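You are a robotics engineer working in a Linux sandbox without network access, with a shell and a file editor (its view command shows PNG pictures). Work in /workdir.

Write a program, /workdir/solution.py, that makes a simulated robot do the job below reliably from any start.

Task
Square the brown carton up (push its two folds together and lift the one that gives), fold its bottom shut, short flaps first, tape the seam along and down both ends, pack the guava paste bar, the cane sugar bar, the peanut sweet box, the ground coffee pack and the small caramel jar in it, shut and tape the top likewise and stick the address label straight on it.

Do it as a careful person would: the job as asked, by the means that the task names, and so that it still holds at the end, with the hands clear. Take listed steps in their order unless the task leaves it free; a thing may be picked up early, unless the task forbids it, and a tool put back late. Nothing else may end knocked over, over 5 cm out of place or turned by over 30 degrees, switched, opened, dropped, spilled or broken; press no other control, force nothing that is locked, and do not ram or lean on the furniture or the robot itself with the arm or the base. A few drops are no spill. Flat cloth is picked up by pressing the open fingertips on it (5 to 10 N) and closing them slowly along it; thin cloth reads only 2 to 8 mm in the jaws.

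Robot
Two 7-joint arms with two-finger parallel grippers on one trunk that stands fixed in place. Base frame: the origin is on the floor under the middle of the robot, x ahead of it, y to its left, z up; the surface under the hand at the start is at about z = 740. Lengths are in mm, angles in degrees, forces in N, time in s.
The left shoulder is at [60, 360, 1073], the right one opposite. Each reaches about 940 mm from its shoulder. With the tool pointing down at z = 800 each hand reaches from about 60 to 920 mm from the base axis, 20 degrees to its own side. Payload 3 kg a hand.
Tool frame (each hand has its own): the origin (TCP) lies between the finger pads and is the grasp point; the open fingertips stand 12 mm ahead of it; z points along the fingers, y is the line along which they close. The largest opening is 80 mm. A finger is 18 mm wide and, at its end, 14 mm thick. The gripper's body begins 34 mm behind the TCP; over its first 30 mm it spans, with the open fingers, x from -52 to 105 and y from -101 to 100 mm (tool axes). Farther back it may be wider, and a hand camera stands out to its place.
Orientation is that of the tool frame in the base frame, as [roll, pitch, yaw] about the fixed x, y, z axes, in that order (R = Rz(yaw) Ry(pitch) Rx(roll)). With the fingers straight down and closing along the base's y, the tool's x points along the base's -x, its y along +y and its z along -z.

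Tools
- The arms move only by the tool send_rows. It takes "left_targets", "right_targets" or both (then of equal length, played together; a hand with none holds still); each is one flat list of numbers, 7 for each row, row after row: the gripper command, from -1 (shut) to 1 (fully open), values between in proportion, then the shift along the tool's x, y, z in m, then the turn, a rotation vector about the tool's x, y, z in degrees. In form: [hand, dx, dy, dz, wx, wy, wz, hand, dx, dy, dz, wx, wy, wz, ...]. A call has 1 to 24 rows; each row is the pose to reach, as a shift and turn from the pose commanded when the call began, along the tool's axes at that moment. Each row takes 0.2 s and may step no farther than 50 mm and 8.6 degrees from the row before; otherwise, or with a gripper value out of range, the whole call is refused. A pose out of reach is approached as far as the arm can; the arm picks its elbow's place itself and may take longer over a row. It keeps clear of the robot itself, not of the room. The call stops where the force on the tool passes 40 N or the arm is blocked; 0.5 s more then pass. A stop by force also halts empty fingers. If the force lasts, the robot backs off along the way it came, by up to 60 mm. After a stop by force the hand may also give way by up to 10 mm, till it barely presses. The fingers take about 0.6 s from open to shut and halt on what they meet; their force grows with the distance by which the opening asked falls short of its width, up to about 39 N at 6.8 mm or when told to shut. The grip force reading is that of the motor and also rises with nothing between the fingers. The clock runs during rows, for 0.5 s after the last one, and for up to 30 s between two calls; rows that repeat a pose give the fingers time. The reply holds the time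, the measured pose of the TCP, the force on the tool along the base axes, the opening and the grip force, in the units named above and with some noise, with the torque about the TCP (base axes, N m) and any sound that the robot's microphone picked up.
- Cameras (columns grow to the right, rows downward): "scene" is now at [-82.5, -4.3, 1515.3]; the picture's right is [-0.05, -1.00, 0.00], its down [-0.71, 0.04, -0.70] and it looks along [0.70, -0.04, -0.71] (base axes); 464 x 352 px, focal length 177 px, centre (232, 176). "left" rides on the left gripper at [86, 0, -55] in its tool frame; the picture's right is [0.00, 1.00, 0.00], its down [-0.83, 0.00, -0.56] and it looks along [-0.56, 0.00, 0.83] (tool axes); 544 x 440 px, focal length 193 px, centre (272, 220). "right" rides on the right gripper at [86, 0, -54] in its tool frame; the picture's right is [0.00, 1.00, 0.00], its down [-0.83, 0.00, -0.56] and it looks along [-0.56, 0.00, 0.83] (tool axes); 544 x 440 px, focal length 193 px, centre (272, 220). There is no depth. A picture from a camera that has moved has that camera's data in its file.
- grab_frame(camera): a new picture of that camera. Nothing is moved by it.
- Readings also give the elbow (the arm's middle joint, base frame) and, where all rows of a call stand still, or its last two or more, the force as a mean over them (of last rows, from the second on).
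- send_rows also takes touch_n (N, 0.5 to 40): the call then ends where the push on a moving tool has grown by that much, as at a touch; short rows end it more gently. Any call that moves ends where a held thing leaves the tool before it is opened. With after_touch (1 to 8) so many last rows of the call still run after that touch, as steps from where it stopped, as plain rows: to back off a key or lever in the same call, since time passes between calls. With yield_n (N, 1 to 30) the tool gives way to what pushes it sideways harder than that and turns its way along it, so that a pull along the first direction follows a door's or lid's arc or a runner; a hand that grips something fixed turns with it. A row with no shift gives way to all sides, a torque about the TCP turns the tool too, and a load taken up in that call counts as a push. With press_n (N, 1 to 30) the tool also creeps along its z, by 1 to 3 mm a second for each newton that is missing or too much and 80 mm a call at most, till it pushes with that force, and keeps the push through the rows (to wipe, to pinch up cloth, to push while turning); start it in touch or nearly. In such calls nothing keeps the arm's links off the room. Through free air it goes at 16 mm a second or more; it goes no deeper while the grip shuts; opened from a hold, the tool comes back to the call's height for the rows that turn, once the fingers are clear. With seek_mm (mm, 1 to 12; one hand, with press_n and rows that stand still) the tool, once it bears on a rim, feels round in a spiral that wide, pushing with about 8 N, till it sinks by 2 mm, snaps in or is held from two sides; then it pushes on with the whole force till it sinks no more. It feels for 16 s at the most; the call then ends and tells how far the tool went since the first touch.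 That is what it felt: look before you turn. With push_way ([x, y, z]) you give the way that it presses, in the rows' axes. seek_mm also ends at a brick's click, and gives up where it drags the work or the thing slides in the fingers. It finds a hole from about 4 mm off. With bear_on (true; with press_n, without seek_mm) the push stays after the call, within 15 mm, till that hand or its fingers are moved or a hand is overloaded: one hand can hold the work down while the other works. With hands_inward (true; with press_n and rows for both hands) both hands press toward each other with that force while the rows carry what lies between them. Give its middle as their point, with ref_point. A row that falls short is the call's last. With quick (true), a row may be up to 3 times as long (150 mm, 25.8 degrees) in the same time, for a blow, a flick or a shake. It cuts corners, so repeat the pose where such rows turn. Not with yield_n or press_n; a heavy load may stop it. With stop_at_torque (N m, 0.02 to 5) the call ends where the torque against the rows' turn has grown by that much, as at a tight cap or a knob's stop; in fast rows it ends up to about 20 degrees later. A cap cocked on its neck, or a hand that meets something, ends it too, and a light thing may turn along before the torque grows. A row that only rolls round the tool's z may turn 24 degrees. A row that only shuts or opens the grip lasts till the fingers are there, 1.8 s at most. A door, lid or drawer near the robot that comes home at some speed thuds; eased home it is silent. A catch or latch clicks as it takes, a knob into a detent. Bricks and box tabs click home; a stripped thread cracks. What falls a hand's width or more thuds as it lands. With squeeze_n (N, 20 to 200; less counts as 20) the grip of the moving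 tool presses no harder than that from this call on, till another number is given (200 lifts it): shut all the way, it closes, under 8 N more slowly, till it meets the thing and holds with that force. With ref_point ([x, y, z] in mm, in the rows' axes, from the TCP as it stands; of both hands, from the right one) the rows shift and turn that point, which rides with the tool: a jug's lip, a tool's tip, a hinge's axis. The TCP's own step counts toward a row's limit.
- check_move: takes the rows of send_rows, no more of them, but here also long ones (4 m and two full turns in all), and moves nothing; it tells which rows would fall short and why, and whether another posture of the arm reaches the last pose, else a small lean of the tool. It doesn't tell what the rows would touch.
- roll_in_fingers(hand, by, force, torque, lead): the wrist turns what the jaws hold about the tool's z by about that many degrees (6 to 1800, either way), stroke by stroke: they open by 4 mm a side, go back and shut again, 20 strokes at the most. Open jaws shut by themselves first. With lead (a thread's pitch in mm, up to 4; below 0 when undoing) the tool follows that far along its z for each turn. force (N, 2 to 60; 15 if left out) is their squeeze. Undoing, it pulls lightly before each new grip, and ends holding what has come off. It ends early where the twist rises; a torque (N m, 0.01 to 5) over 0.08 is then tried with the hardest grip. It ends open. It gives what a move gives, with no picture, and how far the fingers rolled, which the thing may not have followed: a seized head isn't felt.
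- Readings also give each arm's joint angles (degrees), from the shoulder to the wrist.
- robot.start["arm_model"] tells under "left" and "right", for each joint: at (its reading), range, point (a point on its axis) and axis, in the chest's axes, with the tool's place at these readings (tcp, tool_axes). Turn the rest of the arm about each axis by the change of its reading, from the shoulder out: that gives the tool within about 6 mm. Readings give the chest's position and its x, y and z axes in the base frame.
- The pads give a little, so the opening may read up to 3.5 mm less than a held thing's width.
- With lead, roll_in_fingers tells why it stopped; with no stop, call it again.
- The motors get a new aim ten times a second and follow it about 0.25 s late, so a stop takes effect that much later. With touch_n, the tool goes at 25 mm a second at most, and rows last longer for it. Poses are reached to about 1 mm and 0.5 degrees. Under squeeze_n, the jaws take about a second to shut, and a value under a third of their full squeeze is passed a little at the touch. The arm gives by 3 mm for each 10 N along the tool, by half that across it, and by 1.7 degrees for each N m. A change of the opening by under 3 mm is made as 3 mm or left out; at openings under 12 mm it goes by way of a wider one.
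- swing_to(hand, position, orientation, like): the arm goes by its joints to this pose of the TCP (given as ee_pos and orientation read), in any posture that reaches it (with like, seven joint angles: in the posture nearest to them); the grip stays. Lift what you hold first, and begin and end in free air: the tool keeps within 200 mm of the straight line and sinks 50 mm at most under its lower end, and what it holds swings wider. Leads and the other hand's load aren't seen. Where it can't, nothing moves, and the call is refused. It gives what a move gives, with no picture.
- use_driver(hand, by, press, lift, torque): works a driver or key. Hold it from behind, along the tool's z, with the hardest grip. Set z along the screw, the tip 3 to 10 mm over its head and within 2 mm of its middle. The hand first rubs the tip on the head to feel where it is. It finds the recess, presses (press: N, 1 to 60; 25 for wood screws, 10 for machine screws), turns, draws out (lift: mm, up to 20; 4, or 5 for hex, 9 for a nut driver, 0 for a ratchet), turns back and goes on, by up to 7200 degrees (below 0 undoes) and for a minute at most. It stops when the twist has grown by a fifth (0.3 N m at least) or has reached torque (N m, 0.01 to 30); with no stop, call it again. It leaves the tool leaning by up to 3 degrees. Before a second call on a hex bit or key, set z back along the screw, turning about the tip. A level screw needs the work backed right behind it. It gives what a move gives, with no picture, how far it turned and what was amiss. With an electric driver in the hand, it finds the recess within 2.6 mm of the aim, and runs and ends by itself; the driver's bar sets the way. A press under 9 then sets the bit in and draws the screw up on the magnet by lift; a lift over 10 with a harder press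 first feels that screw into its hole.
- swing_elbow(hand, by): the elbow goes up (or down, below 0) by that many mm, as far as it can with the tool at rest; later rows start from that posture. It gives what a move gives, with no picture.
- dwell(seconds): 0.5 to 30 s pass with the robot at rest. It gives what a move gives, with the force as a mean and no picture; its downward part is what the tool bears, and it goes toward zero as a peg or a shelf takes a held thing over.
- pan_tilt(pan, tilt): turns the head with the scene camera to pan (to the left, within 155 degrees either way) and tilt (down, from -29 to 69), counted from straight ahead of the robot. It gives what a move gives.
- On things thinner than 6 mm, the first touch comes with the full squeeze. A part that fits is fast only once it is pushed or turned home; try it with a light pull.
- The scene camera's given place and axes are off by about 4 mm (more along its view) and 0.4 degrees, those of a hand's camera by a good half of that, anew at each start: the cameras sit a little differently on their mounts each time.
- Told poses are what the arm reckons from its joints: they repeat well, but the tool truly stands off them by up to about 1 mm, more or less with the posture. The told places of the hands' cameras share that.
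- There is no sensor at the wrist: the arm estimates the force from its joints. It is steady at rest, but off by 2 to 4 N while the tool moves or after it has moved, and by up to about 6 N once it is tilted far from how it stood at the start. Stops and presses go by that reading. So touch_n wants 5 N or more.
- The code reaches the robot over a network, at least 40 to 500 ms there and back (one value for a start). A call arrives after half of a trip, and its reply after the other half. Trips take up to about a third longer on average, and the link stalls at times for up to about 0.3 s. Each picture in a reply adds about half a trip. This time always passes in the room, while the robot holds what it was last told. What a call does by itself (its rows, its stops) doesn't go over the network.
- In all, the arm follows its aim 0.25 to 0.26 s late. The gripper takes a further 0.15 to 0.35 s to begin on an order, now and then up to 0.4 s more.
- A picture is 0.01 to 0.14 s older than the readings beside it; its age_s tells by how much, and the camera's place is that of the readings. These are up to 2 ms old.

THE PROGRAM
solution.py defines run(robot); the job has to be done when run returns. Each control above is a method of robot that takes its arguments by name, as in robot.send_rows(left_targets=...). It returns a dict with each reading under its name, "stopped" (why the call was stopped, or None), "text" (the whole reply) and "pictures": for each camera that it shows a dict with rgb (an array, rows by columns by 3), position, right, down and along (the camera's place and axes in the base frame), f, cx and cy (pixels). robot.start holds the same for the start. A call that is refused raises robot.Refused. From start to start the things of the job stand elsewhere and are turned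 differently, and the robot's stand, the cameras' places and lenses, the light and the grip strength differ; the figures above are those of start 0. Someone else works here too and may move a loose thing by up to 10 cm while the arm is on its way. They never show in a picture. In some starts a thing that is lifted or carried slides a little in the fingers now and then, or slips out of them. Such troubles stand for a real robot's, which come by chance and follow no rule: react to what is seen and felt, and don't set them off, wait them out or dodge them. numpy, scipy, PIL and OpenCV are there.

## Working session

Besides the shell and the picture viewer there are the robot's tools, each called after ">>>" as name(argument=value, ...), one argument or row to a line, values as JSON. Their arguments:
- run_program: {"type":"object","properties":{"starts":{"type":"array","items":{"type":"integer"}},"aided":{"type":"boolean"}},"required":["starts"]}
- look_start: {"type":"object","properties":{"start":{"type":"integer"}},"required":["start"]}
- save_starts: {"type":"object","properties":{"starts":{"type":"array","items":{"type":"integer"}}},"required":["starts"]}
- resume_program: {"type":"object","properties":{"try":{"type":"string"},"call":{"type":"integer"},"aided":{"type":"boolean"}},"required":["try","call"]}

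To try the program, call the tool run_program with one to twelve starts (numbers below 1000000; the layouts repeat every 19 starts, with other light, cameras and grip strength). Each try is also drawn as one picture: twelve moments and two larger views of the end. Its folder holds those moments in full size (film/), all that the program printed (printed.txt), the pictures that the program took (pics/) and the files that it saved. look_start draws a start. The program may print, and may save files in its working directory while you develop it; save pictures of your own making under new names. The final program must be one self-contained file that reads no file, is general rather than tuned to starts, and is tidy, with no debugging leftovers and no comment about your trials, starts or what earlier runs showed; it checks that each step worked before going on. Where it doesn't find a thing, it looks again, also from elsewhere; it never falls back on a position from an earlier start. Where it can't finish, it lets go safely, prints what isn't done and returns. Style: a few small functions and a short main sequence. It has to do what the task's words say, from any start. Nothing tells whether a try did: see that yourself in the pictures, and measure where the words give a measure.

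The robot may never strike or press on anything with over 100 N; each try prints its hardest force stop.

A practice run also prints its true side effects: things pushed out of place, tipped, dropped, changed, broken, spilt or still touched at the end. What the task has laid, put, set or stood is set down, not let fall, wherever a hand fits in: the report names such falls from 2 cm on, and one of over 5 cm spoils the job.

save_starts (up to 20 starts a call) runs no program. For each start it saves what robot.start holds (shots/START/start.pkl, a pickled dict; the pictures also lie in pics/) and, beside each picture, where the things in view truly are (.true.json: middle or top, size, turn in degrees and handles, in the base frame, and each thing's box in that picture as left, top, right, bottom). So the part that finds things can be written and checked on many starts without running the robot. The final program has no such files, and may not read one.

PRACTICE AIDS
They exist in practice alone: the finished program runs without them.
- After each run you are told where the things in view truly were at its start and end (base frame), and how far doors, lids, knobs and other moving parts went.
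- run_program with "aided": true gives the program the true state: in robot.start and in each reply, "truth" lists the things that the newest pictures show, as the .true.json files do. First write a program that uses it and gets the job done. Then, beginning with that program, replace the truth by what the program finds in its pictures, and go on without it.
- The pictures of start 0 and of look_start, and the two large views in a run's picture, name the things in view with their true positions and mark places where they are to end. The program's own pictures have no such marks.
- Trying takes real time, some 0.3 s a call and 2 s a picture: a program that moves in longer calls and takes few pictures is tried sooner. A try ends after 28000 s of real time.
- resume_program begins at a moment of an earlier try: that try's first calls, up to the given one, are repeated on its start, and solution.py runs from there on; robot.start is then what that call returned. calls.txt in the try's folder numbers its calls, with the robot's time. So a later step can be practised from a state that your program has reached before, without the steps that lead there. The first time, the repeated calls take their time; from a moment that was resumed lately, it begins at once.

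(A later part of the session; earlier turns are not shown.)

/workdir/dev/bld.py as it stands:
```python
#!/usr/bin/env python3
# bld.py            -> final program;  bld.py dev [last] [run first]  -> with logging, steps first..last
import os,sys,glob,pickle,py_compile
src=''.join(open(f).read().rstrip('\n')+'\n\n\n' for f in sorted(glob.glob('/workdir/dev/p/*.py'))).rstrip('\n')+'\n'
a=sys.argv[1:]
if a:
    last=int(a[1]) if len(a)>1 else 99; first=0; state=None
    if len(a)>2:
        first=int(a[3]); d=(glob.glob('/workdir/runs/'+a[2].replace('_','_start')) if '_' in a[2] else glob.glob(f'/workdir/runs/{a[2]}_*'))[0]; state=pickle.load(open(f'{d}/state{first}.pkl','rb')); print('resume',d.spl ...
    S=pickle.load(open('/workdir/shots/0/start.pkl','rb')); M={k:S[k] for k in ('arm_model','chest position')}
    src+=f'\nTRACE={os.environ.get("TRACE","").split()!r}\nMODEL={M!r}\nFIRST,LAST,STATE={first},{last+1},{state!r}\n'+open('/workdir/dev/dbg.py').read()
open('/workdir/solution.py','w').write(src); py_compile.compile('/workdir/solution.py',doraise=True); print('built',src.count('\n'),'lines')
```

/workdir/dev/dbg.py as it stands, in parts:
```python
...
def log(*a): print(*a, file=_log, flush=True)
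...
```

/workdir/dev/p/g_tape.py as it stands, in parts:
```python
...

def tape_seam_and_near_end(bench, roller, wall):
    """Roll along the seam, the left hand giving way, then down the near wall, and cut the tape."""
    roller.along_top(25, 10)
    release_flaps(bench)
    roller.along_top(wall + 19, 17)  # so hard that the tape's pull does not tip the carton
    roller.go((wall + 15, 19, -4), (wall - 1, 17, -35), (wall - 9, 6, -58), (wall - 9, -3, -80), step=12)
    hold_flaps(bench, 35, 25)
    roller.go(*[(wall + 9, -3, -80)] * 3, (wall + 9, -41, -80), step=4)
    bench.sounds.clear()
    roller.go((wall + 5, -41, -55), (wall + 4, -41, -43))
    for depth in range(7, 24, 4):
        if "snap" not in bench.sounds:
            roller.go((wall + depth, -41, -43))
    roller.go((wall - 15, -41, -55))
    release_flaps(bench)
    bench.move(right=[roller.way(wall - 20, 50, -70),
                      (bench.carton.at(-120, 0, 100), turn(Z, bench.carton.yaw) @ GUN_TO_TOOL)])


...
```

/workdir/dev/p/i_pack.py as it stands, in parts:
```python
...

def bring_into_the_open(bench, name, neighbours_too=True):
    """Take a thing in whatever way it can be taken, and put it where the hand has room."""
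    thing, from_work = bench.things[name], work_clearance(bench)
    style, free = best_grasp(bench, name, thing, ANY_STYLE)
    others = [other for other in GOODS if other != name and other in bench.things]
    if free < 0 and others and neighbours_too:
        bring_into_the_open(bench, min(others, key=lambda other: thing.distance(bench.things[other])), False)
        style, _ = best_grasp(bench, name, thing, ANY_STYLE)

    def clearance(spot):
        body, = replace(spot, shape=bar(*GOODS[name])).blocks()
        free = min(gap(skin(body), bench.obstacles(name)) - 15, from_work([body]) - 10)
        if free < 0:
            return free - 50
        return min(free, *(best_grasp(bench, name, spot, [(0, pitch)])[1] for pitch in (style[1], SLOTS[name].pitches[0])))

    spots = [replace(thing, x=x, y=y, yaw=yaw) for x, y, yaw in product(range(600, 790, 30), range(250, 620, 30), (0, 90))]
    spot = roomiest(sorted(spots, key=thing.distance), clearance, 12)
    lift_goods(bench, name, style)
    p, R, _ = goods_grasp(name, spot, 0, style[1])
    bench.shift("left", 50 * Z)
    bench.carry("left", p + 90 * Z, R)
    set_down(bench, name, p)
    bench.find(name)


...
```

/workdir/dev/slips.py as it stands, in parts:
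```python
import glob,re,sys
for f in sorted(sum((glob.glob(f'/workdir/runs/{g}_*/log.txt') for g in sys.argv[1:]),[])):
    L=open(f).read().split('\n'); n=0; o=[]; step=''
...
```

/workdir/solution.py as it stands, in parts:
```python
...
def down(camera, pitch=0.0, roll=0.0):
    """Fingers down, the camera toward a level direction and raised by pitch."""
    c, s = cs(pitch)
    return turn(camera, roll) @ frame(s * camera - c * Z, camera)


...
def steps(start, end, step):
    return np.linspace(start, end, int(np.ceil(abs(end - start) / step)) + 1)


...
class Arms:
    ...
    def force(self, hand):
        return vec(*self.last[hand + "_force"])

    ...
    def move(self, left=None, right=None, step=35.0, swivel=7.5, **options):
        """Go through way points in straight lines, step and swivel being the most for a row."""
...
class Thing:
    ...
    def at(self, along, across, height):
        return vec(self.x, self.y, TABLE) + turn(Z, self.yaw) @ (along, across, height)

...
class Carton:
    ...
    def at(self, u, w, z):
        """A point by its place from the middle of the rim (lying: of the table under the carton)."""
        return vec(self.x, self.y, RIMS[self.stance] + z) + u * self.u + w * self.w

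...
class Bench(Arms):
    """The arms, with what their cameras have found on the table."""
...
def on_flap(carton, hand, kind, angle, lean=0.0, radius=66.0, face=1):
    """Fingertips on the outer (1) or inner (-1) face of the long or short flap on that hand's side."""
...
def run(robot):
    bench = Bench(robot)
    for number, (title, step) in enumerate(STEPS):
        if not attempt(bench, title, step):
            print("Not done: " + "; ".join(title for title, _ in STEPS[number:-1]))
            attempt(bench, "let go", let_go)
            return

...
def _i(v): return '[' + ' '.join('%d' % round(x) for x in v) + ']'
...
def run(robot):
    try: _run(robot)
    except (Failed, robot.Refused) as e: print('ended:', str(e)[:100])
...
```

>>> run_program(
  starts=[96,97,98,99,100,101],
  aided=true,
)

```text
start 96: the program ran to its end; ended at 730 s after 389 calls; force stops 2, the hardest at 40 N; side effects: none; picture: runs/109_start96/film.png
truly, at the start (base frame, mm): guava paste bar middle [700.0, 299.0, 756.0], turned 13.0 degrees; brown carton inside top [632.0, 38.0, 828.0], turned -84.0 degrees; cane sugar bar middle [581.0, 307.0, 754.0], turned 30.0 degrees; peanut sweet box middle [703.0, 540.0, 757.0], turned 98.0 degrees; ground coffee pack middle [857.0, 242.0, 759.0], turned 94.0 degrees; small caramel jar middle [581.0, 513.0, 770.0], turned -90.0 degrees; address label middle [728.0, -510.0, 815.0], turned -105.0 degrees; brown carton back bottom flap middle [600.0, -136.0, 752.0], turned to 0.0 degrees (shut 90.0, open 0.0); brown carton back wall middle [694.0, -127.0, 752.0], turned to 178.0 degrees (shut 90.0, open 0.0); brown carton front bottom flap middle [583.0, 33.0, 742.0], turned to 0.0 degrees (shut 90.0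, open 0.0); brown carton back top flap middle [787.0, -117.0, 752.0], turned to 0.0 degrees (shut 90.0, open 0.0); brown carton left bottom flap middle [584.0, 69.0, 749.0], turned to 0.0 degrees (shut 90.0, open 0.0); brown carton left wall middle [673.0, 77.0, 749.0], turned to 2.0 degrees (shut 90.0, open 0.0); red tape gun middle [803.0, -305.0, 769.0], turned -5.0 degrees; brown carton front top flap middle [770.0, 52.0, 742.0], turned to 0.0 degrees (shut 90.0, open 0.0); brown carton left top flap middle [763.0, 86.0, 749.0], turned to 0.0 degrees (shut 90.0, open 0.0)
truly, at the end (base frame, mm): brown carton middle [567.0, -84.0, 792.0], turned 134.0 degrees; guava paste bar middle [668.0, -84.0, 763.0], turned 46.0 degrees; brown carton inside top [629.0, -24.0, 748.0], turned 134.0 degrees; cane sugar bar middle [568.0, 26.0, 761.0], turned 42.0 degrees; peanut sweet box middle [649.0, -2.0, 761.0], turned -137.0 degrees; ground coffee pack middle [650.0, -2.0, 797.0], turned -138.0 degrees; small caramel jar middle [582.0, 514.0, 770.0], turned -90.0 degrees; address label middle [728.0, -510.0, 815.0], turned -105.0 degrees; brown carton left top flap middle [736.0, -132.0, 867.0], turned to -49.9 degrees (shut 90.0, open 0.0); brown carton front top flap middle [545.0, -105.0, 874.0], turned to -44.5 degrees (shut 90.0, open 0.0); brown carton right top flap middle [519.0, 88.0, 867.0], turned to -49.5 degrees (shut 90.0, open 0.0); brown carton back top flap middle [713.0, 65.0, 869.0], turned to -53.7 degrees (shut 90.0, open 0.0); brown carton left wall middle [712.0, -109.0, 792.0], turned to 88.1 degrees (shut 90.0, open 0.0); red tape gun middle [804.0, -304.0, 769.0], turned -5.0 degrees; label feeder middle [754.0, -517.0, 777.0], turned -105.0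 degrees; brown carton right wall middle [542.0, 66.0, 792.0], turned to 88.1 degrees (shut 90.0, open 0.0)
truly, parts that move: brown carton back bottom flap turns from 90 (shut) to 0 (open) degrees: 0 at the start, -90.4 to 90.3 on the way, 90 at the end; brown carton back wall turns from 90 (shut) to 0 (open) degrees: 178 at the start, 45 to 178 on the way, 91.9 at the end; brown carton front bottom flap turns from 90 (shut) to 0 (open) degrees: 0 at the start, -107.9 to 90.3 on the way, 90 at the end; brown carton back top flap turns from 90 (shut) to 0 (open) degrees: 0 at the start, -108.6 to 0.9 on the way, -53.7 at the end; brown carton left bottom flap turns from 90 (shut) to 0 (open) degrees: 0 at the start, 0 to 125.4 on the way, 89.8 at the end; brown carton left wall turns from 90 (shut) to 0 (open) degrees: 2 at the start, 2 to 92.5 on the way, 88.1 at the end; brown carton front top flap turns from 90 (shut) to 0 (open) degrees: 0 at the start, -90 to 1.5 on the way, -44.5 at the end; brown carton left top flap turns from 90 (shut) to 0 (open) degrees: 0 at the start, -100.6 to 0 on the way, -49.9 at the end
Trouble at 'square the carton up': stopped in row 23 (left hand): the force on the tool passed its limit at 40 N (the readings are from after the stop); the commanded pose is now the measured one
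Trouble at 'square the carton up': stopped in row 23 (left hand): the force on the tool passed its limit at 40 N (the readings are from after the stop); the commanded pose is now the measured one
Trouble at 'pack the small caramel jar': a pose was out of reach
Trouble at 'pack the small caramel jar': a pose was out of reach
Trouble at 'pack the small caramel jar': a pose was out of reach
Trouble at 'pack the small caramel jar': a pose was out of reach
Trouble at 'pack the small caramel jar': a pose was out of reach
Trouble at 'pack the small caramel jar': a pose was out of reach
Trouble at 'pack the small caramel jar': a pose was out of reach
Trouble at 'pack the small caramel jar': a pose was out of reach
Not done: pack the small caramel jar; fold the short top flaps; fold the long top flaps; tape the top; stick the label on; put the gun back

start 97: the program ran to its end; ended at 1677 s after 769 calls; force stops 0; side effects: none; picture: runs/109_start97/film.png
truly, at the start (base frame, mm): brown carton middle [710.0, -25.0, 742.0], turned -90.0 degrees; guava paste bar middle [610.0, 180.0, 756.0], turned -88.0 degrees; brown carton inside top [665.0, -25.0, 828.0], turned -90.0 degrees; cane sugar bar middle [729.0, 157.0, 754.0], turned 79.0 degrees; peanut sweet box middle [841.0, 340.0, 757.0], turned -168.0 degrees; ground coffee pack middle [698.0, 369.0, 759.0], turned -10.0 degrees; small caramel jar middle [868.0, 136.0, 770.0], turned -170.0 degrees; address label middle [695.0, -585.0, 815.0], turned -90.0 degrees; brown carton back bottom flap middle [616.0, -195.0, 752.0], turned to 0.0 degrees (shut 90.0, open 0.0); brown carton left bottom flap middle [620.0, 10.0, 749.0], turned to 0.0 degrees (shut 90.0, open 0.0); brown carton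 left wall middle [710.0, 10.0, 749.0], turned to 2.0 degrees (shut 90.0, open 0.0); brown carton front bottom flap middle [616.0, -25.0, 742.0], turned to 0.0 degrees (shut 90.0, open 0.0); brown carton back wall middle [710.0, -195.0, 752.0], turned to 178.0 degrees (shut 90.0, open 0.0); brown carton left top flap middle [800.0, 10.0, 749.0], turned to 0.0 degrees (shut 90.0, open 0.0); brown carton front top flap middle [804.0, -25.0, 742.0], turned to 0.0 degrees (shut 90.0, open 0.0); brown carton back top flap middle [804.0, -195.0, 752.0], turned to 0.0 degrees (shut 90.0, open 0.0)
truly, at the end (base frame, mm): brown carton middle [565.0, -82.0, 792.0], turned 136.0 degrees; address label middle [595.0, -45.0, 845.0], turned -134.0 degrees; red tape gun middle [721.0, -395.0, 769.0], turned 2.0 degrees; brown carton left top flap middle [681.0, -75.0, 839.0], turned to 90.0 degrees (shut 90.0, open 0.0); brown carton front top flap middle [595.0, -51.0, 843.0], turned to 90.2 degrees (shut 90.0, open 0.0); brown carton left wall middle [712.0, -105.0, 792.0], turned to 89.5 degrees (shut 90.0, open 0.0); brown carton right top flap middle [569.0, 35.0, 839.0], turned to 90.0 degrees (shut 90.0, open 0.0); brown carton back top flap middle [655.0, 12.0, 843.0], turned to 90.2 degrees (shut 90.0, open 0.0); brown carton right wall middle [538.0, 66.0, 792.0], turned to 89.5 degrees (shut 90.0, open 0.0); label feeder middle [722.0, -585.0, 777.0], turned -90.0 degrees; brown carton back wall middle [685.0, 43.0, 792.0], turned to 90.5 degrees (shut 90.0, open 0.0)
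truly, parts that move: brown carton back bottom flap turns from 90 (shut) to 0 (open) degrees: 0 at the start, -89.9 to 90.3 on the way, 90 at the end; brown carton left bottom flap turns from 90 (shut) to 0 (open) degrees: 0 at the start, 0 to 126.9 on the way, 89.7 at the end; brown carton left wall turns from 90 (shut) to 0 (open) degrees: 2 at the start, 2 to 135 on the way, 89.5 at the end; brown carton front bottom flap turns from 90 (shut) to 0 (open) degrees: 0 at the start, -108.8 to 90.3 on the way, 90 at the end; brown carton back wall turns from 90 (shut) to 0 (open) degrees: 178 at the start, 45 to 178 on the way, 90.5 at the end; brown carton left top flap turns from 90 (shut) to 0 (open) degrees: 0 at the start, -99.8 to 127.4 on the way, 90 at the end; brown carton front top flap turns from 90 (shut) to 0 (open) degrees: 0 at the start, -89.1 to 90.3 on the way, 90.2 at the end; brown carton back top flap turns from 90 (shut) to 0 (open) degrees: 0 at the start, -108.9 to 90.3 on the way, 90.2 at the end
Trouble at 'make room': the fingers have missed
Trouble at 'spread the long bottom flaps': the long flaps do not stay spread
Trouble at 'pack the ground coffee pack': it slipped out of the fingers
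Trouble at 'stick the label on': a pose was out of reach
Trouble at 'stick the label on': a pose was out of reach
Trouble at 'stick the label on': a pose was out of reach
Trouble at 'stick the label on': a pose was out of reach
Trouble at 'stick the label on': the address label does not stay in its place
Trouble at 'stick the label on': the address label does not stay in its place
Trouble at 'stick the label on': the address label does not stay in its place
Trouble at 'stick the label on': the address label does not stay in its place
Not done: stick the label on; put the gun back

start 98: the program ran to its end; ended at 696 s after 372 calls; force stops 0; side effects: none; picture: runs/109_start98/film.png
truly, at the start (base frame, mm): brown carton middle [710.0, 25.0, 742.0], turned -90.0 degrees; guava paste bar middle [640.0, 247.0, 756.0], turned 70.0 degrees; brown carton inside top [665.0, 25.0, 828.0], turned -90.0 degrees; cane sugar bar middle [889.0, 184.0, 754.0], turned 103.0 degrees; peanut sweet box middle [727.0, 263.0, 757.0], turned 109.0 degrees; ground coffee pack middle [784.0, 404.0, 759.0], turned -85.0 degrees; small caramel jar middle [615.0, 386.0, 770.0], turned -27.0 degrees; address label middle [695.0, -535.0, 815.0], turned -90.0 degrees; brown carton back bottom flap middle [616.0, -145.0, 752.0], turned to 0.0 degrees (shut 90.0, open 0.0); brown carton back wall middle [710.0, -145.0, 752.0], turned to 178.0 degrees (shut 90.0, open 0.0); brown carton front bottom flap middle [616.0, 25.0, 742.0], turned to 0.0 degrees (shut 90.0, open 0.0); brown carton back top flap middle [804.0, -145.0, 752.0], turned to 0.0 degrees (shut 90.0, open 0.0); brown carton left bottom flap middle [620.0, 60.0, 749.0], turned to 0.0 degrees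 (shut 90.0, open 0.0); brown carton left wall middle [710.0, 60.0, 749.0], turned to 2.0 degrees (shut 90.0, open 0.0); red tape gun middle [724.0, -366.0, 769.0], turned 2.0 degrees; brown carton front top flap middle [804.0, 25.0, 742.0], turned to 0.0 degrees (shut 90.0, open 0.0)
truly, at the end (base frame, mm): brown carton middle [567.0, -87.0, 792.0], turned 136.0 degrees; guava paste bar middle [675.0, -87.0, 763.0], turned -134.0 degrees; brown carton inside top [627.0, -25.0, 748.0], turned 136.0 degrees; cane sugar bar middle [886.0, 184.0, 754.0], turned 117.0 degrees; peanut sweet box middle [727.0, 263.0, 757.0], turned 109.0 degrees; ground coffee pack middle [784.0, 404.0, 759.0], turned -85.0 degrees; small caramel jar middle [615.0, 386.0, 770.0], turned -27.0 degrees; address label middle [695.0, -535.0, 815.0], turned -90.0 degrees; brown carton front top flap middle [546.0, -109.0, 874.0], turned to -44.0 degrees (shut 90.0, open 0.0); brown carton left top flap middle [738.0, -131.0, 867.0], turned to -49.2 degrees (shut 90.0, open 0.0); red tape gun middle [725.0, -352.0, 769.0], turned 1.0 degrees; brown carton right top flap middle [515.0, 83.0, 867.0], turned to -50.0 degrees (shut 90.0, open 0.0); brown carton back top flap middle [711.0, 64.0, 869.0], turned to -53.8 degrees (shut 90.0, open 0.0); brown carton left wall middle [715.0, -109.0, 792.0], turned to 89.6 degrees (shut 90.0, open 0.0); label feeder middle [721.0, -535.0, 777.0], turned -90.0 degrees; brown carton right wall middle [539.0, 60.0, 792.0], turned to 89.6 degrees (shut 90.0, open 0.0)
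truly, parts that move: brown carton back bottom flap turns from 90 (shut) to 0 (open) degrees: 0 at the start, -89.9 to 90.3 on the way, 90 at the end; brown carton back wall turns from 90 (shut) to 0 (open) degrees: 178 at the start, 45 to 178 on the way, 90.4 at the end; brown carton front bottom flap turns from 90 (shut) to 0 (open) degrees: 0 at the start, -112.3 to 90.3 on the way, 90.1 at the end; brown carton back top flap turns from 90 (shut) to 0 (open) degrees: 0 at the start, -108.9 to 1.8 on the way, -53.8 at the end; brown carton left bottom flap turns from 90 (shut) to 0 (open) degrees: 0 at the start, 0 to 125 on the way, 89.8 at the end; brown carton left wall turns from 90 (shut) to 0 (open) degrees: 2 at the start, 2 to 135 on the way, 89.6 at the end; brown carton front top flap turns from 90 (shut) to 0 (open) degrees: 0 at the start, -89.9 to 1.5 on the way, -44 at the end; brown carton left top flap turns from 90 (shut) to 0 (open) degrees: 0 at the start, -99.5 to 0 on the way, -49.2 at the end
Trouble at 'make room': something is in the way of the fingers
Trouble at 'pack the cane sugar bar': it found no way there; nothing moved
Trouble at 'pack the cane sugar bar': it found no way there; nothing moved
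Trouble at 'pack the cane sugar bar': it found no way there; nothing moved
Trouble at 'pack the cane sugar bar': it found no way there; nothing moved
Trouble at 'pack the cane sugar bar': it found no way there; nothing moved
Trouble at 'pack the cane sugar bar': it found no way there; nothing moved
Trouble at 'pack the cane sugar bar': it found no way there; nothing moved
Trouble at 'pack the cane sugar bar': it found no way there; nothing moved
Not done: pack the cane sugar bar; pack the peanut sweet box; pack the ground coffee pack; pack the small caramel jar; fold the short top flaps; fold the long top flaps; tape the top; stick the label on; put the gun back

start 99: the program ran to its end; ended at 1358 s after 655 calls; force stops 0; side effects: none; picture: runs/109_start99/film.png
truly, at the start (base frame, mm): guava paste bar middle [705.0, 369.0, 756.0], turned -170.0 degrees; brown carton inside top [665.0, 175.0, 828.0], turned -90.0 degrees; cane sugar bar middle [699.0, 594.0, 754.0], turned -83.0 degrees; peanut sweet box middle [860.0, 403.0, 757.0], turned -34.0 degrees; ground coffee pack middle [831.0, 554.0, 759.0], turned 152.0 degrees; small caramel jar middle [570.0, 477.0, 770.0], turned -170.0 degrees; address label middle [695.0, -385.0, 815.0], turned -90.0 degrees; brown carton left bottom flap middle [620.0, 210.0, 749.0], turned to 0.0 degrees (shut 90.0, open 0.0); brown carton back bottom flap middle [616.0, 5.0, 752.0], turned to 0.0 degrees (shut 90.0, open 0.0); brown carton front bottom flap middle [616.0, 175.0, 742.0], turned to 0.0 degrees (shut 90.0, open 0.0); brown carton left wall middle [710.0, 210.0, 749.0], turned to 2.0 degrees (shut 90.0, open 0.0)
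truly, at the end (base frame, mm): brown carton middle [671.0, 138.0, 876.0], turned 143.0 degrees; guava paste bar middle [705.0, 369.0, 756.0], turned -170.0 degrees; brown carton inside top [619.0, 68.0, 921.0], turned 143.0 degrees; cane sugar bar middle [699.0, 594.0, 754.0], turned -83.0 degrees; peanut sweet box middle [860.0, 403.0, 757.0], turned -34.0 degrees; ground coffee pack middle [831.0, 554.0, 759.0], turned 152.0 degrees; small caramel jar middle [570.0, 477.0, 770.0], turned -170.0 degrees; address label middle [695.0, -385.0, 815.0], turned -90.0 degrees; brown carton right bottom flap middle [556.0, 115.0, 923.0], turned to 90.0 degrees (shut 90.0, open 0.0); brown carton front bottom flap middle [645.0, 103.0, 927.0], turned to 90.3 degrees (shut 90.0, open 0.0); brown carton right wall middle [521.0, 141.0, 876.0], turned to 89.7 degrees (shut 90.0, open 0.0); label feeder middle [721.0, -385.0, 777.0], turned -90.0 degrees; brown carton back bottom flap middle [592.0, 34.0, 927.0], turned to 90.3 degrees (shut 90.0, open 0.0); brown carton left bottom flap middle [682.0, 22.0, 923.0], turned to 90.0 degrees (shut 90.0, open 0.0); brown carton right top flap middle [521.0, 141.0, 787.0], turned to 0.0 degrees (shut 90.0, open 0.0); red tape gun middle [722.0, -199.0, 769.0], turned 1.0 degrees
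truly, parts that move: brown carton left bottom flap turns from 90 (shut) to 0 (open) degrees: 0 at the start, 0 to 123.1 on the way, 90 at the end; brown carton back bottom flap turns from 90 (shut) to 0 (open) degrees: 0 at the start, -89.9 to 90.3 on the way, 90.3 at the end; brown carton front bottom flap turns from 90 (shut) to 0 (open) degrees: 0 at the start, -109 to 90.3 on the way, 90.3 at the end; brown carton left wall turns from 90 (shut) to 0 (open) degrees: 2 at the start, 2 to 135 on the way, 89.7 at the end; brown carton left top flap turns from 90 (shut) to 0 (open) degrees: 0 at the start, 0 to 0 on the way, 0 at the end; brown carton front top flap turns from 90 (shut) to 0 (open) degrees: 0 at the start, 0 to 1.7 on the way, 1.3 at the end; brown carton right wall turns from 90 (shut) to 0 (open) degrees: 2 at the start, 2 to 135 on the way, 89.7 at the end; brown carton back wall turns from 90 (shut) to 0 (open) degrees: 178 at the start, 45 to 178 on the way, 90.3 at the end
Trouble at 'tape the bottom': it found no way there; nothing moved
Trouble at 'tape the bottom': it found no way there; nothing moved
Trouble at 'tape the bottom': it found no way there; nothing moved
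Trouble at 'tape the bottom': it found no way there; nothing moved
Trouble at 'tape the bottom': it found no way there; nothing moved
Trouble at 'tape the bottom': it slipped out of the fingers
Trouble at 'tape the bottom': it found no way there; nothing moved
Trouble at 'tape the bottom': it found no way there; nothing moved
Not done: tape the bottom; turn the carton over; set it straight; spread the long top flaps; spread the short top flaps; pack the guava paste bar; pack the cane sugar bar; pack the peanut sweet box; pack the ground coffee pack; pack the small caramel jar; fold the short top flaps; fold the long top flaps; tape the top; stick the label on; put the gun back

start 100: the program ran to its end; ended at 572 s after 298 calls; force stops 0; side effects: none; picture: runs/109_start100/film.png
truly, at the start (base frame, mm): brown carton middle [708.0, 8.0, 742.0], turned -80.0 degrees; guava paste bar middle [644.0, 219.0, 756.0], turned -94.0 degrees; brown carton inside top [664.0, 0.0, 828.0], turned -80.0 degrees; cane sugar bar middle [749.0, 217.0, 754.0], turned 169.0 degrees; peanut sweet box middle [934.0, 243.0, 757.0], turned -67.0 degrees; ground coffee pack middle [765.0, 371.0, 759.0], turned -84.0 degrees; small caramel jar middle [865.0, 455.0, 770.0], turned -39.0 degrees; address label middle [665.0, -553.0, 815.0], turned -117.0 degrees; brown carton back bottom flap middle [645.0, -176.0, 752.0], turned to 0.0 degrees (shut 90.0, open 0.0); brown carton front bottom flap middle [615.0, -8.0, 742.0], turned to 0.0 degrees (shut 90.0, open 0.0); brown carton back wall middle [737.0, -159.0, 752.0], turned to 178.0 degrees (shut 90.0, open 0.0); brown carton left bottom flap middle [613.0, 27.0, 749.0], turned to 0.0 degrees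 (shut 90.0, open 0.0); red tape gun middle [766.0, -328.0, 769.0], turned -9.0 degrees; brown carton left wall middle [701.0, 43.0, 749.0], turned to 2.0 degrees (shut 90.0, open 0.0); brown carton back top flap middle [830.0, -143.0, 752.0], turned to 0.0 degrees (shut 90.0, open 0.0)
truly, at the end (base frame, mm): brown carton middle [469.0, 18.0, 51.0], turned 145.0 degrees; guava paste bar middle [662.0, 399.0, 756.0], turned 1.0 degrees; brown carton inside top [519.0, 89.0, 7.0], turned 145.0 degrees; cane sugar bar middle [720.0, 522.0, 754.0], turned -90.0 degrees; peanut sweet box middle [934.0, 243.0, 757.0], turned -67.0 degrees; ground coffee pack middle [765.0, 371.0, 759.0], turned -84.0 degrees; small caramel jar middle [865.0, 455.0, 770.0], turned -39.0 degrees; address label middle [665.0, -553.0, 815.0], turned -117.0 degrees; red tape gun middle [769.0, -322.0, 769.0], turned -9.0 degrees; label feeder middle [688.0, -565.0, 777.0], turned -117.0 degrees
truly, parts that move: brown carton back bottom flap turns from 90 (shut) to 0 (open) degrees: 0 at the start, -89.9 to 90.3 on the way, 90.2 at the end; brown carton front bottom flap turns from 90 (shut) to 0 (open) degrees: 0 at the start, -108.5 to 90.3 on the way, 90.3 at the end; brown carton back wall turns from 90 (shut) to 0 (open) degrees: 178 at the start, 45 to 178 on the way, 92.3 at the end; brown carton left bottom flap turns from 90 (shut) to 0 (open) degrees: 0 at the start, 0 to 124.3 on the way, 90 at the end; brown carton left wall turns from 90 (shut) to 0 (open) degrees: 2 at the start, 2 to 135 on the way, 87.7 at the end; brown carton back top flap turns from 90 (shut) to 0 (open) degrees: 0 at the start, 0 to 1.4 on the way, 1.3 at the end; brown carton left top flap turns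 from 90 (shut) to 0 (open) degrees: 0 at the start, 0 to 0.1 on the way, 0 at the end; brown carton front top flap turns from 90 (shut) to 0 (open) degrees: 0 at the start, -0.2 to 1.7 on the way, 0.9 at the end
Trouble at 'tape the bottom': the carton does not look as it should
Trouble at 'tape the bottom': the carton does not look as it should
Trouble at 'tape the bottom': the carton does not look as it should
Trouble at 'tape the bottom': the carton does not look as it should
Trouble at 'tape the bottom': the carton does not look as it should
Trouble at 'tape the bottom': the carton does not look as it should
Trouble at 'tape the bottom': the carton does not look as it should
Trouble at 'tape the bottom': the carton does not look as it should
Not done: tape the bottom; turn the carton over; set it straight; spread the long top flaps; spread the short top flaps; pack the guava paste bar; pack the cane sugar bar; pack the peanut sweet box; pack the ground coffee pack; pack the small caramel jar; fold the short top flaps; fold the long top flaps; tape the top; stick the label on; put the gun back

start 101: the program ran to its end; ended at 734 s after 369 calls; force stops 4, the hardest at 61 N; side effects: none; picture: runs/109_start101/film.png
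truly, at the start (base frame, mm): brown carton middle [676.0, 15.0, 742.0], turned -80.0 degrees; guava paste bar middle [622.0, 216.0, 756.0], turned 133.0 degrees; brown carton inside top [632.0, 7.0, 828.0], turned -80.0 degrees; cane sugar bar middle [860.0, 263.0, 754.0], turned -134.0 degrees; peanut sweet box middle [738.0, 280.0, 757.0], turned -119.0 degrees; ground coffee pack middle [865.0, 412.0, 759.0], turned 116.0 degrees; small caramel jar middle [680.0, 434.0, 770.0], turned -130.0 degrees; address label middle [674.0, -577.0, 815.0], turned -70.0 degrees; brown carton back bottom flap middle [614.0, -169.0, 752.0], turned to 0.0 degrees (shut 90.0, open 0.0); brown carton back wall middle [707.0, -152.0, 752.0], turned to 178.0 degrees (shut 90.0, open 0.0); brown carton front bottom flap middle [583.0, -2.0, 742.0], turned to 0.0 degrees (shut 90.0, open 0.0); brown carton back top flap middle [799.0, -135.0, 752.0], turned to 0.0 degrees (shut 90.0, open 0.0); brown carton left bottom flap middle [581.0, 33.0, 749.0], turned to 0.0 degrees (shut 90.0, open 0.0); brown carton left wall middle [669.0, 50.0, 749.0], turned to 2.0 degrees (shut 90.0, open 0.0); brown carton front top flap middle [768.0, 32.0, 742.0], turned to 0.0 degrees (shut 90.0, open 0.0); red tape gun middle [739.0, -374.0, 769.0], turned 0.0 degrees
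truly, at the end (base frame, mm): brown carton middle [691.0, 139.0, 876.0], turned 142.0 degrees; guava paste bar middle [624.0, 229.0, 756.0], turned 140.0 degrees; brown carton inside top [637.0, 70.0, 921.0], turned 142.0 degrees; cane sugar bar middle [860.0, 263.0, 754.0], turned -134.0 degrees; peanut sweet box middle [738.0, 280.0, 757.0], turned -119.0 degrees; ground coffee pack middle [865.0, 412.0, 759.0], turned 116.0 degrees; small caramel jar middle [680.0, 434.0, 770.0], turned -130.0 degrees; address label middle [674.0, -577.0, 815.0], turned -70.0 degrees; brown carton right bottom flap middle [575.0, 119.0, 923.0], turned to 90.0 degrees (shut 90.0, open 0.0); brown carton front bottom flap middle [664.0, 105.0, 927.0], turned to 90.3 degrees (shut 90.0, open 0.0); brown carton right wall middle [541.0, 145.0, 876.0], turned to 89.9 degrees (shut 90.0, open 0.0); brown carton back bottom flap middle [611.0, 36.0, 927.0], turned to 90.3 degrees (shut 90.0, open 0.0); brown carton left bottom flap middle [699.0, 22.0, 923.0], turned to 90.0 degrees (shut 90.0, open 0.0); red tape gun middle [743.0, -374.0, 769.0], turned -1.0 degrees; brown carton right top flap middle [541.0, 145.0, 787.0], turned to -0.0 degrees (shut 90.0, open 0.0); brown carton back wall middle [584.0, 2.0, 876.0], turned to 90.1 degrees (shut 90.0, open 0.0)
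truly, parts that move: brown carton back bottom flap turns from 90 (shut) to 0 (open) degrees: 0 at the start, -89.8 to 90.3 on the way, 90.3 at the end; brown carton back wall turns from 90 (shut) to 0 (open) degrees: 178 at the start, 45 to 178 on the way, 90.1 at the end; brown carton front bottom flap turns from 90 (shut) to 0 (open) degrees: 0 at the start, -107.6 to 90.3 on the way, 90.3 at the end; brown carton back top flap turns from 90 (shut) to 0 (open) degrees: 0 at the start, -1.5 to 0.8 on the way, 0.4 at the end; brown carton left bottom flap turns from 90 (shut) to 0 (open) degrees: 0 at the start, 0 to 127.4 on the way, 90 at the end; brown carton left wall turns from 90 (shut) to 0 (open) degrees: 2 at the start, 2 to 135 on the way, 89.9 at the end; brown carton front top flap turns from 90 (shut) to 0 (open) degrees: 0 at the start, 0 to 1.6 on the way, 1.3 at the end; brown carton left top flap turns from 90 (shut) to 0 (open) degrees: 0 at the start, 0 to 1.2 on the way, 1.1 at the end
Trouble at 'fold the long bottom flaps': stopped in row 7 (left hand): the arm was blocked (hand on something outside); the commanded pose is now the measured one
Trouble at 'fold the long bottom flaps': stopped in row 6 (left hand): the arm was blocked (hand on something outside); the commanded pose is now the measured one
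Trouble at 'tape the bottom': it slipped out of the fingers
Trouble at 'tape the bottom': stopped in row 3 (right hand): the force on the tool passed its limit at 40 N (the readings are from after the stop); the commanded pose is now the measured one
Trouble at 'tape the bottom': stopped in row 3 (right hand): the force on the tool passed its limit at 40 N (the readings are from after the stop); the commanded pose is now the measured one
Trouble at 'tape the bottom': stopped in row 3 (right hand): the force on the tool passed its limit at 45 N (the readings are from after the stop); the commanded pose is now the measured one
Trouble at 'tape the bottom': stopped in row 3 (right hand): the force on the tool passed its limit at 61 N (the readings are from after the stop); the commanded pose is now the measured one
Trouble at 'tape the bottom': a pose was out of reach
Trouble at 'tape the bottom': it found no way there; nothing moved
Trouble at 'tape the bottom': it found no way there; nothing moved
Not done: tape the bottom; turn the carton over; set it straight; spread the long top flaps; spread the short top flaps; pack the guava paste bar; pack the cane sugar bar; pack the peanut sweet box; pack the ground coffee pack; pack the small caramel jar; fold the short top flaps; fold the long top flaps; tape the top; stick the label on; put the gun back
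```

```bash
cd /workdir/dev; cat > f1.sh <<'P'
#!/bin/bash
# f1.sh run_start step [ctx] [nth] : the nth failure in that step with the calls before it
D=/workdir/runs/${1/_/_start}
python3 - "$D" $2 ${3:-4} ${4:-1} <<'Q'
import sys,re
L=open(sys.argv[1]+'/log.txt').read().split('\n'); I=[i for i,l in enumerate(L) if l.startswith('FAIL '+sys.argv[2]+' ')]; i=I[int(sys.argv[4])-1]
for l in L[i-int(sys.argv[3]):i+1]:
    l=re.sub(r'; the commanded.*?(@|$)',r' \1',l).replace('tape_seam_and_near_end','tsn').replace('bring_into_the_open','bio').replace('the force on the tool','F').replace('><genexpr>>play>call>call','').replace('stopped in ','')
    print(l[:200])
Q
P
chmod +x f1.sh; ./f1.sh 109_96 2 5; ./f1.sh 109_96 16 7; echo; ./f1.sh 109_97 1 7; ./f1.sh 109_97 4 1; ./f1.sh 109_97 20 4; echo; ./f1.sh 109_98 1 6; ./f1.sh 109_98 13 4
```

```text
  24 t34 open_out>rub r[583 -179 785] F[0 -26 2] w80.0
  25 t36 open_out>rub r[583 -175 806] F[0 -23 4] w80.0
  26 t38 open_out>rub r[583 -167 833] F[1 -20 7] w80.0
  27 t39 open_out>rub r[582 -158 856] F[0 -12 8] w80.0
  28 t45 square_up>open_out l[587 235 762] F[-1 6 5] w49.9 r[585 -58 926] F[1 -6 3] w80.0 row 23 (left hand): F passed its limit at 40 N (the readings are from after the
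FAIL 2 square the carton up Failed row 23 (left hand): F passed its limit at 40 N (the readings are from after the stop) @ square_up>open_out>move>require
  317 t632 lift_goods>take l[562 507 830] F[0 -1 0] w72.0
  318 t635 lift_goods>take l[582 514 796] F[-1 -1 0] w72.0
  319 t637 take>grip l[583 513 796] F[-1 -1 0] w51.1
  320 t638 pack>lift_goods l[583 513 836] F[0 0 -3] w51.1
  321 t639 pack l[582 514 960] F[0 0 -2] w51.1
  322 t639 pack>swing l[582 514 960] F[0 0 -2] w51.1 q[25 20 -53 118 -134 -24 -40]
  323 t641 pack>swing l[602 428 1040] F[-1 0 -3] w51.1 left hand out of reach, approached as far as the arm can: row 5 (row 5: joint 5, 6 at its end (1 is at the sho
FAIL 16 pack the small caramel jar Failed a pose was out of reach @ pack>swing>move>require

STEP 1 make room n=6 t=4
  7 t12 approach>swing l[610 237 975] F[0 1 0] w79.9 q[-2 9 9 125 34 48 76]
  8 t14 lift_goods>approach l[611 236 885] F[0 0 -1] w68.0
FIT 9 guava pa 0.99 612 180 -88 | err 2.2 0.2 -0.3 tilt 0
  10 t16 lift_goods>take l[611 198 804] F[-1 -1 -1] w68.0
  11 t18 lift_goods>take l[613 181 768] F[-1 1 0] w68.0
  12 t21 take>grip l[613 181 768] F[0 0 -1] w0.0
FAIL 1 make room Failed the fingers have missed @ make_room>bio>lift_goods>take>require
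FIT 109 card 0.97 bottom up 622 -12 -46.0 c84 flaps [0 6 -54 -12] | true in [625 -19 921] yaw 134.0 bw [550 -66 876] bbf=-45 fbf=-56 lw=84
FAIL 4 spread the long bottom flaps Failed the long flaps do not stay spread @ spread_long_flaps>require
  480 t1130 stick_label>lay_label r[601 -52 952] F[-2 -2 1] w0.3
  481 t1134 stick_label>lay_label r[567 -20 878] F[0 -1 1] w0.3
  482 t1137 lay_label>grip r[567 -20 879] F[-2 -1 0] w16.5
  483 t1139 stick_label>lay_label r[552 -4 882] F[-1 -1 -1] w16.2 right hand out of reach, approached as far as the arm can: row 8 (row 8: the arm would meet the other arm; sho
FAIL 20 stick the label on Failed a pose was out of reach @ stick_label>lay_label>move>require

STEP 1 make room n=6 t=3
  7 t11 approach>swing l[623 195 975] F[-1 1 -2] w80.1 q[30 14 -8 116 -30 54 -70]
  8 t12 lift_goods>approach l[623 194 885] F[0 1 -1] w68.1
FIT 9 guava pa 1.00 642 244 69 | err 2.0 -3.0 -0.8 tilt 0
  10 t13 lift_goods>take l[636 228 804] F[0 0 -1] w68.1
  11 t16 lift_goods>take l[640 238 781] F[-1 2 1] w68.1 row 8 (left hand): F changed by as much as was asked 
FAIL 1 make room Failed something is in the way of the fingers @ make_room>bio>lift_goods>take>require
  277 t552 bio>carry l[800 182 960] F[1 0 -2] w50.1
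  278 t552 carry>swing l[800 182 960] F[1 0 -2] w50.1 q[-4 37 16 92 38 35 98]
  279 t554 carry>swing l[760 350 1055] F[-1 1 -2] w50.1
  280 t554 carry>swing l[760 350 1055] F[-1 1 -2] w50.1 q[-17 22 13 98 40 52 89]
FAIL 13 pack the cane sugar bar Refused it found no way there; nothing moved @ pack>bio>carry>swing>call>call>f>call>_answer
```

```bash
cd /workdir/dev; ./f1.sh 109_99 7 3; echo; ./f1.sh 109_100 7 36 | cut -c1-120; echo; ./f1.sh 109_101 6 4;  ./f1.sh 109_101 7 2 1; ./f1.sh 109_101 7 5 2
```

```text
  169 t362 check_tape>swing r[600 -162 1190] F[0 -2 1] w40.0 q[4 -2 9 106 23 72 -83]
  170 t363 check_tape>swing r[673 -105 1213] F[0 -2 2] w40.0
  171 t363 check_tape>swing r[673 -105 1213] F[0 -2 2] w40.0 q[7 15 11 82 18 77 -75]
FAIL 7 tape the bottom Refused it found no way there; nothing moved @ tape_shut>check_tape>swing>call>call>f>call>_answer

  155 t316 tape_far_end>elbow r[785 -178 1105] F[0 2 -10] w21.8 q[-54 83 90 101 -60 24 2]
  156 t318 tape_far_end>go r[748 -143 1128] F[1 4 -9] w21.8
  157 t319 tape_far_end>elbow r[748 -143 1128] F[0 4 -8] w21.8 q[-55 84 94 106 -86 28 14]
  158 t320 tape_far_end>go r[709 -104 1134] F[2 3 -8] w21.8
  159 t322 feel_top>press r[708 -104 1126] F[1 5 4] w21.8
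FELT feel_top -1.3
  160 t325 along_top>rub r[651 -45 1126] F[2 1 6] w21.8 heard: rip, rip
  161 t327 tsn>release_flaps l[570 35 964] F[-3 0 0] w79.9
  162 t330 tsn>release_flaps l[619 386 1094] F[-3 1 0] w79.9
  163 t335 along_top>rub r[548 55 1119] F[-2 4 7] w22.1 heard: rip, rip, rip
  164 t340 tsn>go r[404 202 1017] F[-3 10 -1] w22.3 heard: rip
  165 t342 tsn>go r[394 212 986] F[-1 8 -3] w22.6
  166 t345 tsn>hold_flaps l[662 -21 1002] F[-4 2 0] w79.9
  167 t348 tsn>hold_flaps l[664 -22 951] F[0 0 6] w79.9
  168 t350 hold_flaps>press l[668 -25 942] F[10 -6 23] w79.9
  169 t354 tsn>go r[409 199 948] F[1 7 -2] w27.6
  170 t359 tsn>go r[456 152 1042] F[-1 8 3] w30.7 heard: rip, rip
  171 t360 tsn>go r[458 149 1042] F[-2 9 2] w30.7
  172 t360 tsn>go r[461 147 1042] F[-1 7 1] w30.7
  173 t361 tsn>go r[464 144 1041] F[-2 8 4] w30.7
  174 t362 tsn>go r[466 141 1041] F[-2 9 3] w30.7 heard: rip
  175 t363 tsn>go r[466 140 1042] F[-3 11 2] w30.7
  176 t366 tsn>go r[421 186 1013] F[1 5 -5] w30.7 heard: rip, rip
  177 t368 tsn>release_flaps l[662 -21 960] F[-4 1 -2] w79.7 heard: rip
  178 t371 tsn>release_flaps l[616 390 1091] F[-2 0 -1] w79.9
  179 t374 tape_shut>tsn r[536 72 1023] F[1 4 -7] w21.8 heard: snap, thud, thud
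  180 t380 tape_shut>put_gun_down r[726 -333 793] F[1 2 -8] w21.8
  181 t381 tape_shut>put_gun_down r[726 -332 769] F[-3 1 11] w21.8
  182 t384 put_gun_down>grip r[726 -332 769] F[1 2 -3] w39.8
  183 t387 tape_shut>put_gun_down r[726 -334 991] F[1 2 -3] w39.8
  184 t389 measure_carton>swing l[600 206 1190] F[-3 2 -2] w79.9 q[12 -3 -3 107 23 74 -87]
  185 t392 measure_carton>swing r[600 -234 1190] F[3 0 -2] w39.8 q[-6 -4 12 108 24 75 -90]
FIT 186 card 0.35 bottom up 574 131 -87.1 c180 flaps [180 180 180 180] | true in [519 89 7] yaw 145.0 bw [524 -71 870] b
  188 t396 measure_carton>swing l[600 351 1250] F[-2 0 -1] w79.9 q[5 -3 -12 97 22 89 -98]
  189 t397 measure_carton>swing r[601 -88 1250] F[0 1 -1] w39.8 q[2 3 20 93 20 77 -72]
FIT 190 card 0.38 bottom up 574 166 -86.0 c180 flaps [180 180 180 180] | true in [519 89 7] yaw 145.0 bw [524 -71 870] b
FAIL 7 tape the bottom Failed the carton does not look as it should @ tape_shut>check_tape>measure_carton

  80 t163 fold_long_flaps>fold r[493 -152 947] F[1 1 -1] w50.2
  81 t168 fold_long_flaps>fold l[661 21 932] F[0 1 1] w79.8 r[570 -73 1009] F[-1 -1 0] w50.2
  82 t170 fold_long_flaps>fold l[661 21 932] F[-1 1 2] w80.2 r[592 -52 976] F[-1 1 4] w50.2
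  83 t172 fold_long_flaps>fold l[661 21 933] F[1 1 1] w80.2 r[597 -48 958] F[0 1 3] w50.2 row 7 (left hand): the arm was blocked (hand on something outside) 
FAIL 6 fold the long bottom flaps Failed row 7 (left hand): the arm was blocked (hand on something outside) @ shut_long_flaps>fold_long_flaps>fold>move>require
  146 t299 tape_shut>take_gun r[698 -391 1068] F[0 0 -6] w22.0
  147 t302 tape_shut>tape_far_end r[744 -325 1102] F[1 2 -2] w0.0 heard: thud row 12 (right hand): the held thing left the tool 
FAIL 7 tape the bottom Slipped it slipped out of the fingers @ tape_shut>tape_far_end>move
FIT 163 tape gun 0.76 755 -73 -120 | err 2.8 2.0 -1.2 tilt 0
FIT 163 tape gun 0.76 756 -74 -122 | err 4.0 1.0 -3.0 tilt 0
FIT 163 tape gun 0.29 756 -73 58 | err 4.0 2.0 176.5 tilt 0
  164 t333 approach>swing r[744 -90 1005] F[0 1 0] w30.0 q[20 38 2 73 -1 70 -38]
  165 t334 hold_gun>approach r[747 -90 939] F[-2 -1 4] w39.9 row 3 (right hand): F passed its limit at 40 N (the readings are from after the
FAIL 7 tape the bottom Failed row 3 (right hand): F passed its limit at 40 N (the readings are from after the stop) @ tape_shut>take_gun>shift_gun>hold_gun>approach>move>require
```

```bash
cd /workdir/dev
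cat > xp.py <<'P'
#!/usr/bin/env python3
# xp.py NNN_start step file.py : dev build whose only step is experiment(bench) from file.py, with that step's saved state
import subprocess,sys
subprocess.run(['./bld.py','dev',sys.argv[2],sys.argv[1],sys.argv[2]],check=True)
open('/workdir/solution.py','a').write('\n'+open(sys.argv[3]).read()+'\ndef run(robot):\n    experiment(Bench(robot))\n')
P
chmod +x xp.py; cat > x1.py <<'P'
def experiment(bench):
    carton=bench.carton
    def outside(angle,top=38):
        lean, radius = np.interp(angle, (-60, 0, 60), (10, 25, top)), np.interp(angle, (-60, -20, 10, 60), (66, 74, 74, 52))
        return on_flap(carton, 'right', "long", angle, lean, radius)
    first=True
    for name,w,z,top in [('base',50,4,38)]*3+[('w60',60,4,38)]*3+[('lean48',50,4,48)]*3+[('high',50,16,38)]*2+[('base',50,4,38)]*2:
        try:
            bench.move(left=(carton.at(0,w,z),down(carton.w),80),right=outside(45,top),step=8)
            q=bench.last['left_joint angles']
            bench.move(**{**bench.aim,'right':[outside(a,top) for a in steps(50,93,5)]}); r='ok'
        except Failed as e:
            r=str(e)[:40]
            if first: print(bench.last['text']); first=False
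        print(name,r,_i(q),_i(bench.last['left_joint angles']),_i(bench.last['right_joint angles']),_i(bench.force('right')))
        bench.move(right=[outside(a,top) for a in (75,60)])
P
./xp.py 109_101 6 x1.py
```

```text
resume 109_start101 call 75
built 1513 lines
```

>>> resume_program(
  try="109_start101",
  call=82,
  aided=true,
)

```text
start 101: the program ran to its end; ended at 235 s after 39 calls; force stops 0; side effects: sweets carton left bottom is still touched; sweets carton back bottom is still touched; sweets carton right bottom is still touched; picture: runs/110_start101/film.png
truly, at the start (base frame, mm): brown carton middle [676.0, 15.0, 742.0], turned -80.0 degrees; guava paste bar middle [622.0, 216.0, 756.0], turned 133.0 degrees; brown carton inside top [632.0, 7.0, 828.0], turned -80.0 degrees; cane sugar bar middle [860.0, 263.0, 754.0], turned -134.0 degrees; peanut sweet box middle [738.0, 280.0, 757.0], turned -119.0 degrees; ground coffee pack middle [865.0, 412.0, 759.0], turned 116.0 degrees; small caramel jar middle [680.0, 434.0, 770.0], turned -130.0 degrees; address label middle [674.0, -577.0, 815.0], turned -70.0 degrees; brown carton back bottom flap middle [614.0, -169.0, 752.0], turned to 0.0 degrees (shut 90.0, open 0.0); brown carton back wall middle [707.0, -152.0, 752.0], turned to 178.0 degrees (shut 90.0, open 0.0); brown carton front bottom flap middle [583.0, -2.0, 742.0], turned to 0.0 degrees (shut 90.0, open 0.0); brown carton back top flap middle [799.0, -135.0, 752.0], turned to 0.0 degrees (shut 90.0, open 0.0); brown carton left bottom flap middle [581.0, 33.0, 749.0], turned to 0.0 degrees (shut 90.0, open 0.0); brown carton left wall middle [669.0, 50.0, 749.0], turned to 2.0 degrees (shut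 90.0, open 0.0); brown carton front top flap middle [768.0, 32.0, 742.0], turned to 0.0 degrees (shut 90.0, open 0.0); red tape gun middle [739.0, -374.0, 769.0], turned 0.0 degrees
truly, at the end (base frame, mm): brown carton middle [690.0, 52.0, 876.0], turned 135.0 degrees; guava paste bar middle [621.0, 225.0, 756.0], turned 135.0 degrees; brown carton inside top [629.0, -9.0, 921.0], turned 135.0 degrees; cane sugar bar middle [860.0, 263.0, 754.0], turned -134.0 degrees; peanut sweet box middle [738.0, 280.0, 757.0], turned -119.0 degrees; ground coffee pack middle [865.0, 412.0, 759.0], turned 116.0 degrees; small caramel jar middle [680.0, 434.0, 770.0], turned -130.0 degrees; address label middle [674.0, -577.0, 815.0], turned -70.0 degrees; brown carton back bottom flap middle [589.0, -40.0, 948.0], turned to 60.6 degrees (shut 90.0, open 0.0); brown carton front bottom flap middle [714.0, 77.0, 953.0], turned to -53.7 degrees (shut 90.0, open 0.0); brown carton left bottom flap middle [683.0, -61.0, 919.0], turned to 95.0 degrees (shut 90.0, open 0.0); brown carton back wall middle [563.0, -66.0, 876.0], turned to 92.3 degrees (shut 90.0, open 0.0); brown carton right bottom flap middle [569.0, 47.0, 919.0], turned to 95.0 degrees (shut 90.0, open 0.0); brown carton left wall middle [713.0, -93.0, 876.0], turned to 87.7 degrees (shut 90.0, open 0.0); brown carton right wall middle [540.0, 79.0, 876.0], turned to 87.7 degrees (shut 90.0, open 0.0); brown carton front top flap middle [689.0, 52.0, 783.0], turned to 1.4 degrees (shut 90.0, open 0.0)
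truly, parts that move: brown carton back bottom flap turns from 90 (shut) to 0 (open) degrees: 0 at the start, -89.8 to 90.4 on the way, 60.6 at the end; brown carton back wall turns from 90 (shut) to 0 (open) degrees: 178 at the start, 45 to 178 on the way, 92.3 at the end; brown carton front bottom flap turns from 90 (shut) to 0 (open) degrees: 0 at the start, -107.6 to 0.7 on the way, -53.7 at the end; brown carton back top flap turns from 90 (shut) to 0 (open) degrees: 0 at the start, -1.1 to 1.5 on the way, 0.8 at the end; brown carton left bottom flap turns from 90 (shut) to 0 (open) degrees: 0 at the start, 0 to 127.4 on the way, 95 at the end; brown carton left wall turns from 90 (shut) to 0 (open) degrees: 2 at the start, 2 to 135 on the way, 87.7 at the end; brown carton front top flap turns from 90 (shut) to 0 (open) degrees: 0 at the start, -0.2 to 5.7 on the way, 1.4 at the end; brown carton left top flap turns from 90 (shut) to 0 (open) degrees: 0 at the start, 0 to 0 on the way, 0 at the end
base ok [27 33 2 92 -2 55 -104] [27 33 2 92 -2 55 -104] [-3 20 40 130 45 -5 -61] [0 0 10]
base ok [27 33 2 92 -2 55 -104] [27 33 2 92 -2 55 -104] [-4 20 40 130 45 -5 -62] [-1 -1 9]
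base ok [27 33 2 92 -2 55 -104] [27 33 2 92 -2 55 -104] [-2 20 38 130 44 -4 -60] [-1 1 12]
w60 ok [27 33 2 92 -2 55 -105] [27 33 2 92 -2 54 -105] [-3 20 40 130 45 -5 -61] [-3 -2 10]
w60 ok [27 33 2 92 -2 55 -105] [27 33 2 92 -2 54 -105] [-3 20 40 130 45 -5 -61] [-1 0 9]
w60 ok [27 33 2 92 -2 54 -105] [27 33 2 92 -2 54 -105] [-3 20 39 130 44 -5 -61] [-3 -1 10]
lean48 ok [27 33 2 93 -2 54 -104] [27 33 3 93 -2 54 -104] [-29 41 70 132 45 -26 -78] [0 2 10]
lean48 ok [27 33 3 93 -2 54 -104] [27 33 3 93 -2 54 -104] [-30 43 71 131 47 -27 -81] [0 -1 12]
lean48 ok [27 33 3 92 -2 54 -104] [27 33 3 93 -2 54 -104] [-28 38 67 134 38 -24 -69] [0 0 12]
high ok [27 32 3 92 -2 55 -104] [27 32 3 92 -2 55 -104] [-4 21 40 130 43 -5 -60] [0 0 10]
high ok [27 32 3 92 -2 55 -104] [27 32 3 92 -2 55 -104] [-3 20 39 131 42 -5 -59] [0 -2 11]
base ok [27 33 3 93 -2 54 -104] [27 33 3 93 -2 54 -104] [-4 20 40 131 43 -5 -59] [-3 -1 11]
base ok [27 33 3 93 -2 54 -104] [27 33 3 93 -2 54 -104] [-4 20 40 130 43 -5 -60] [-3 -1 11]
```

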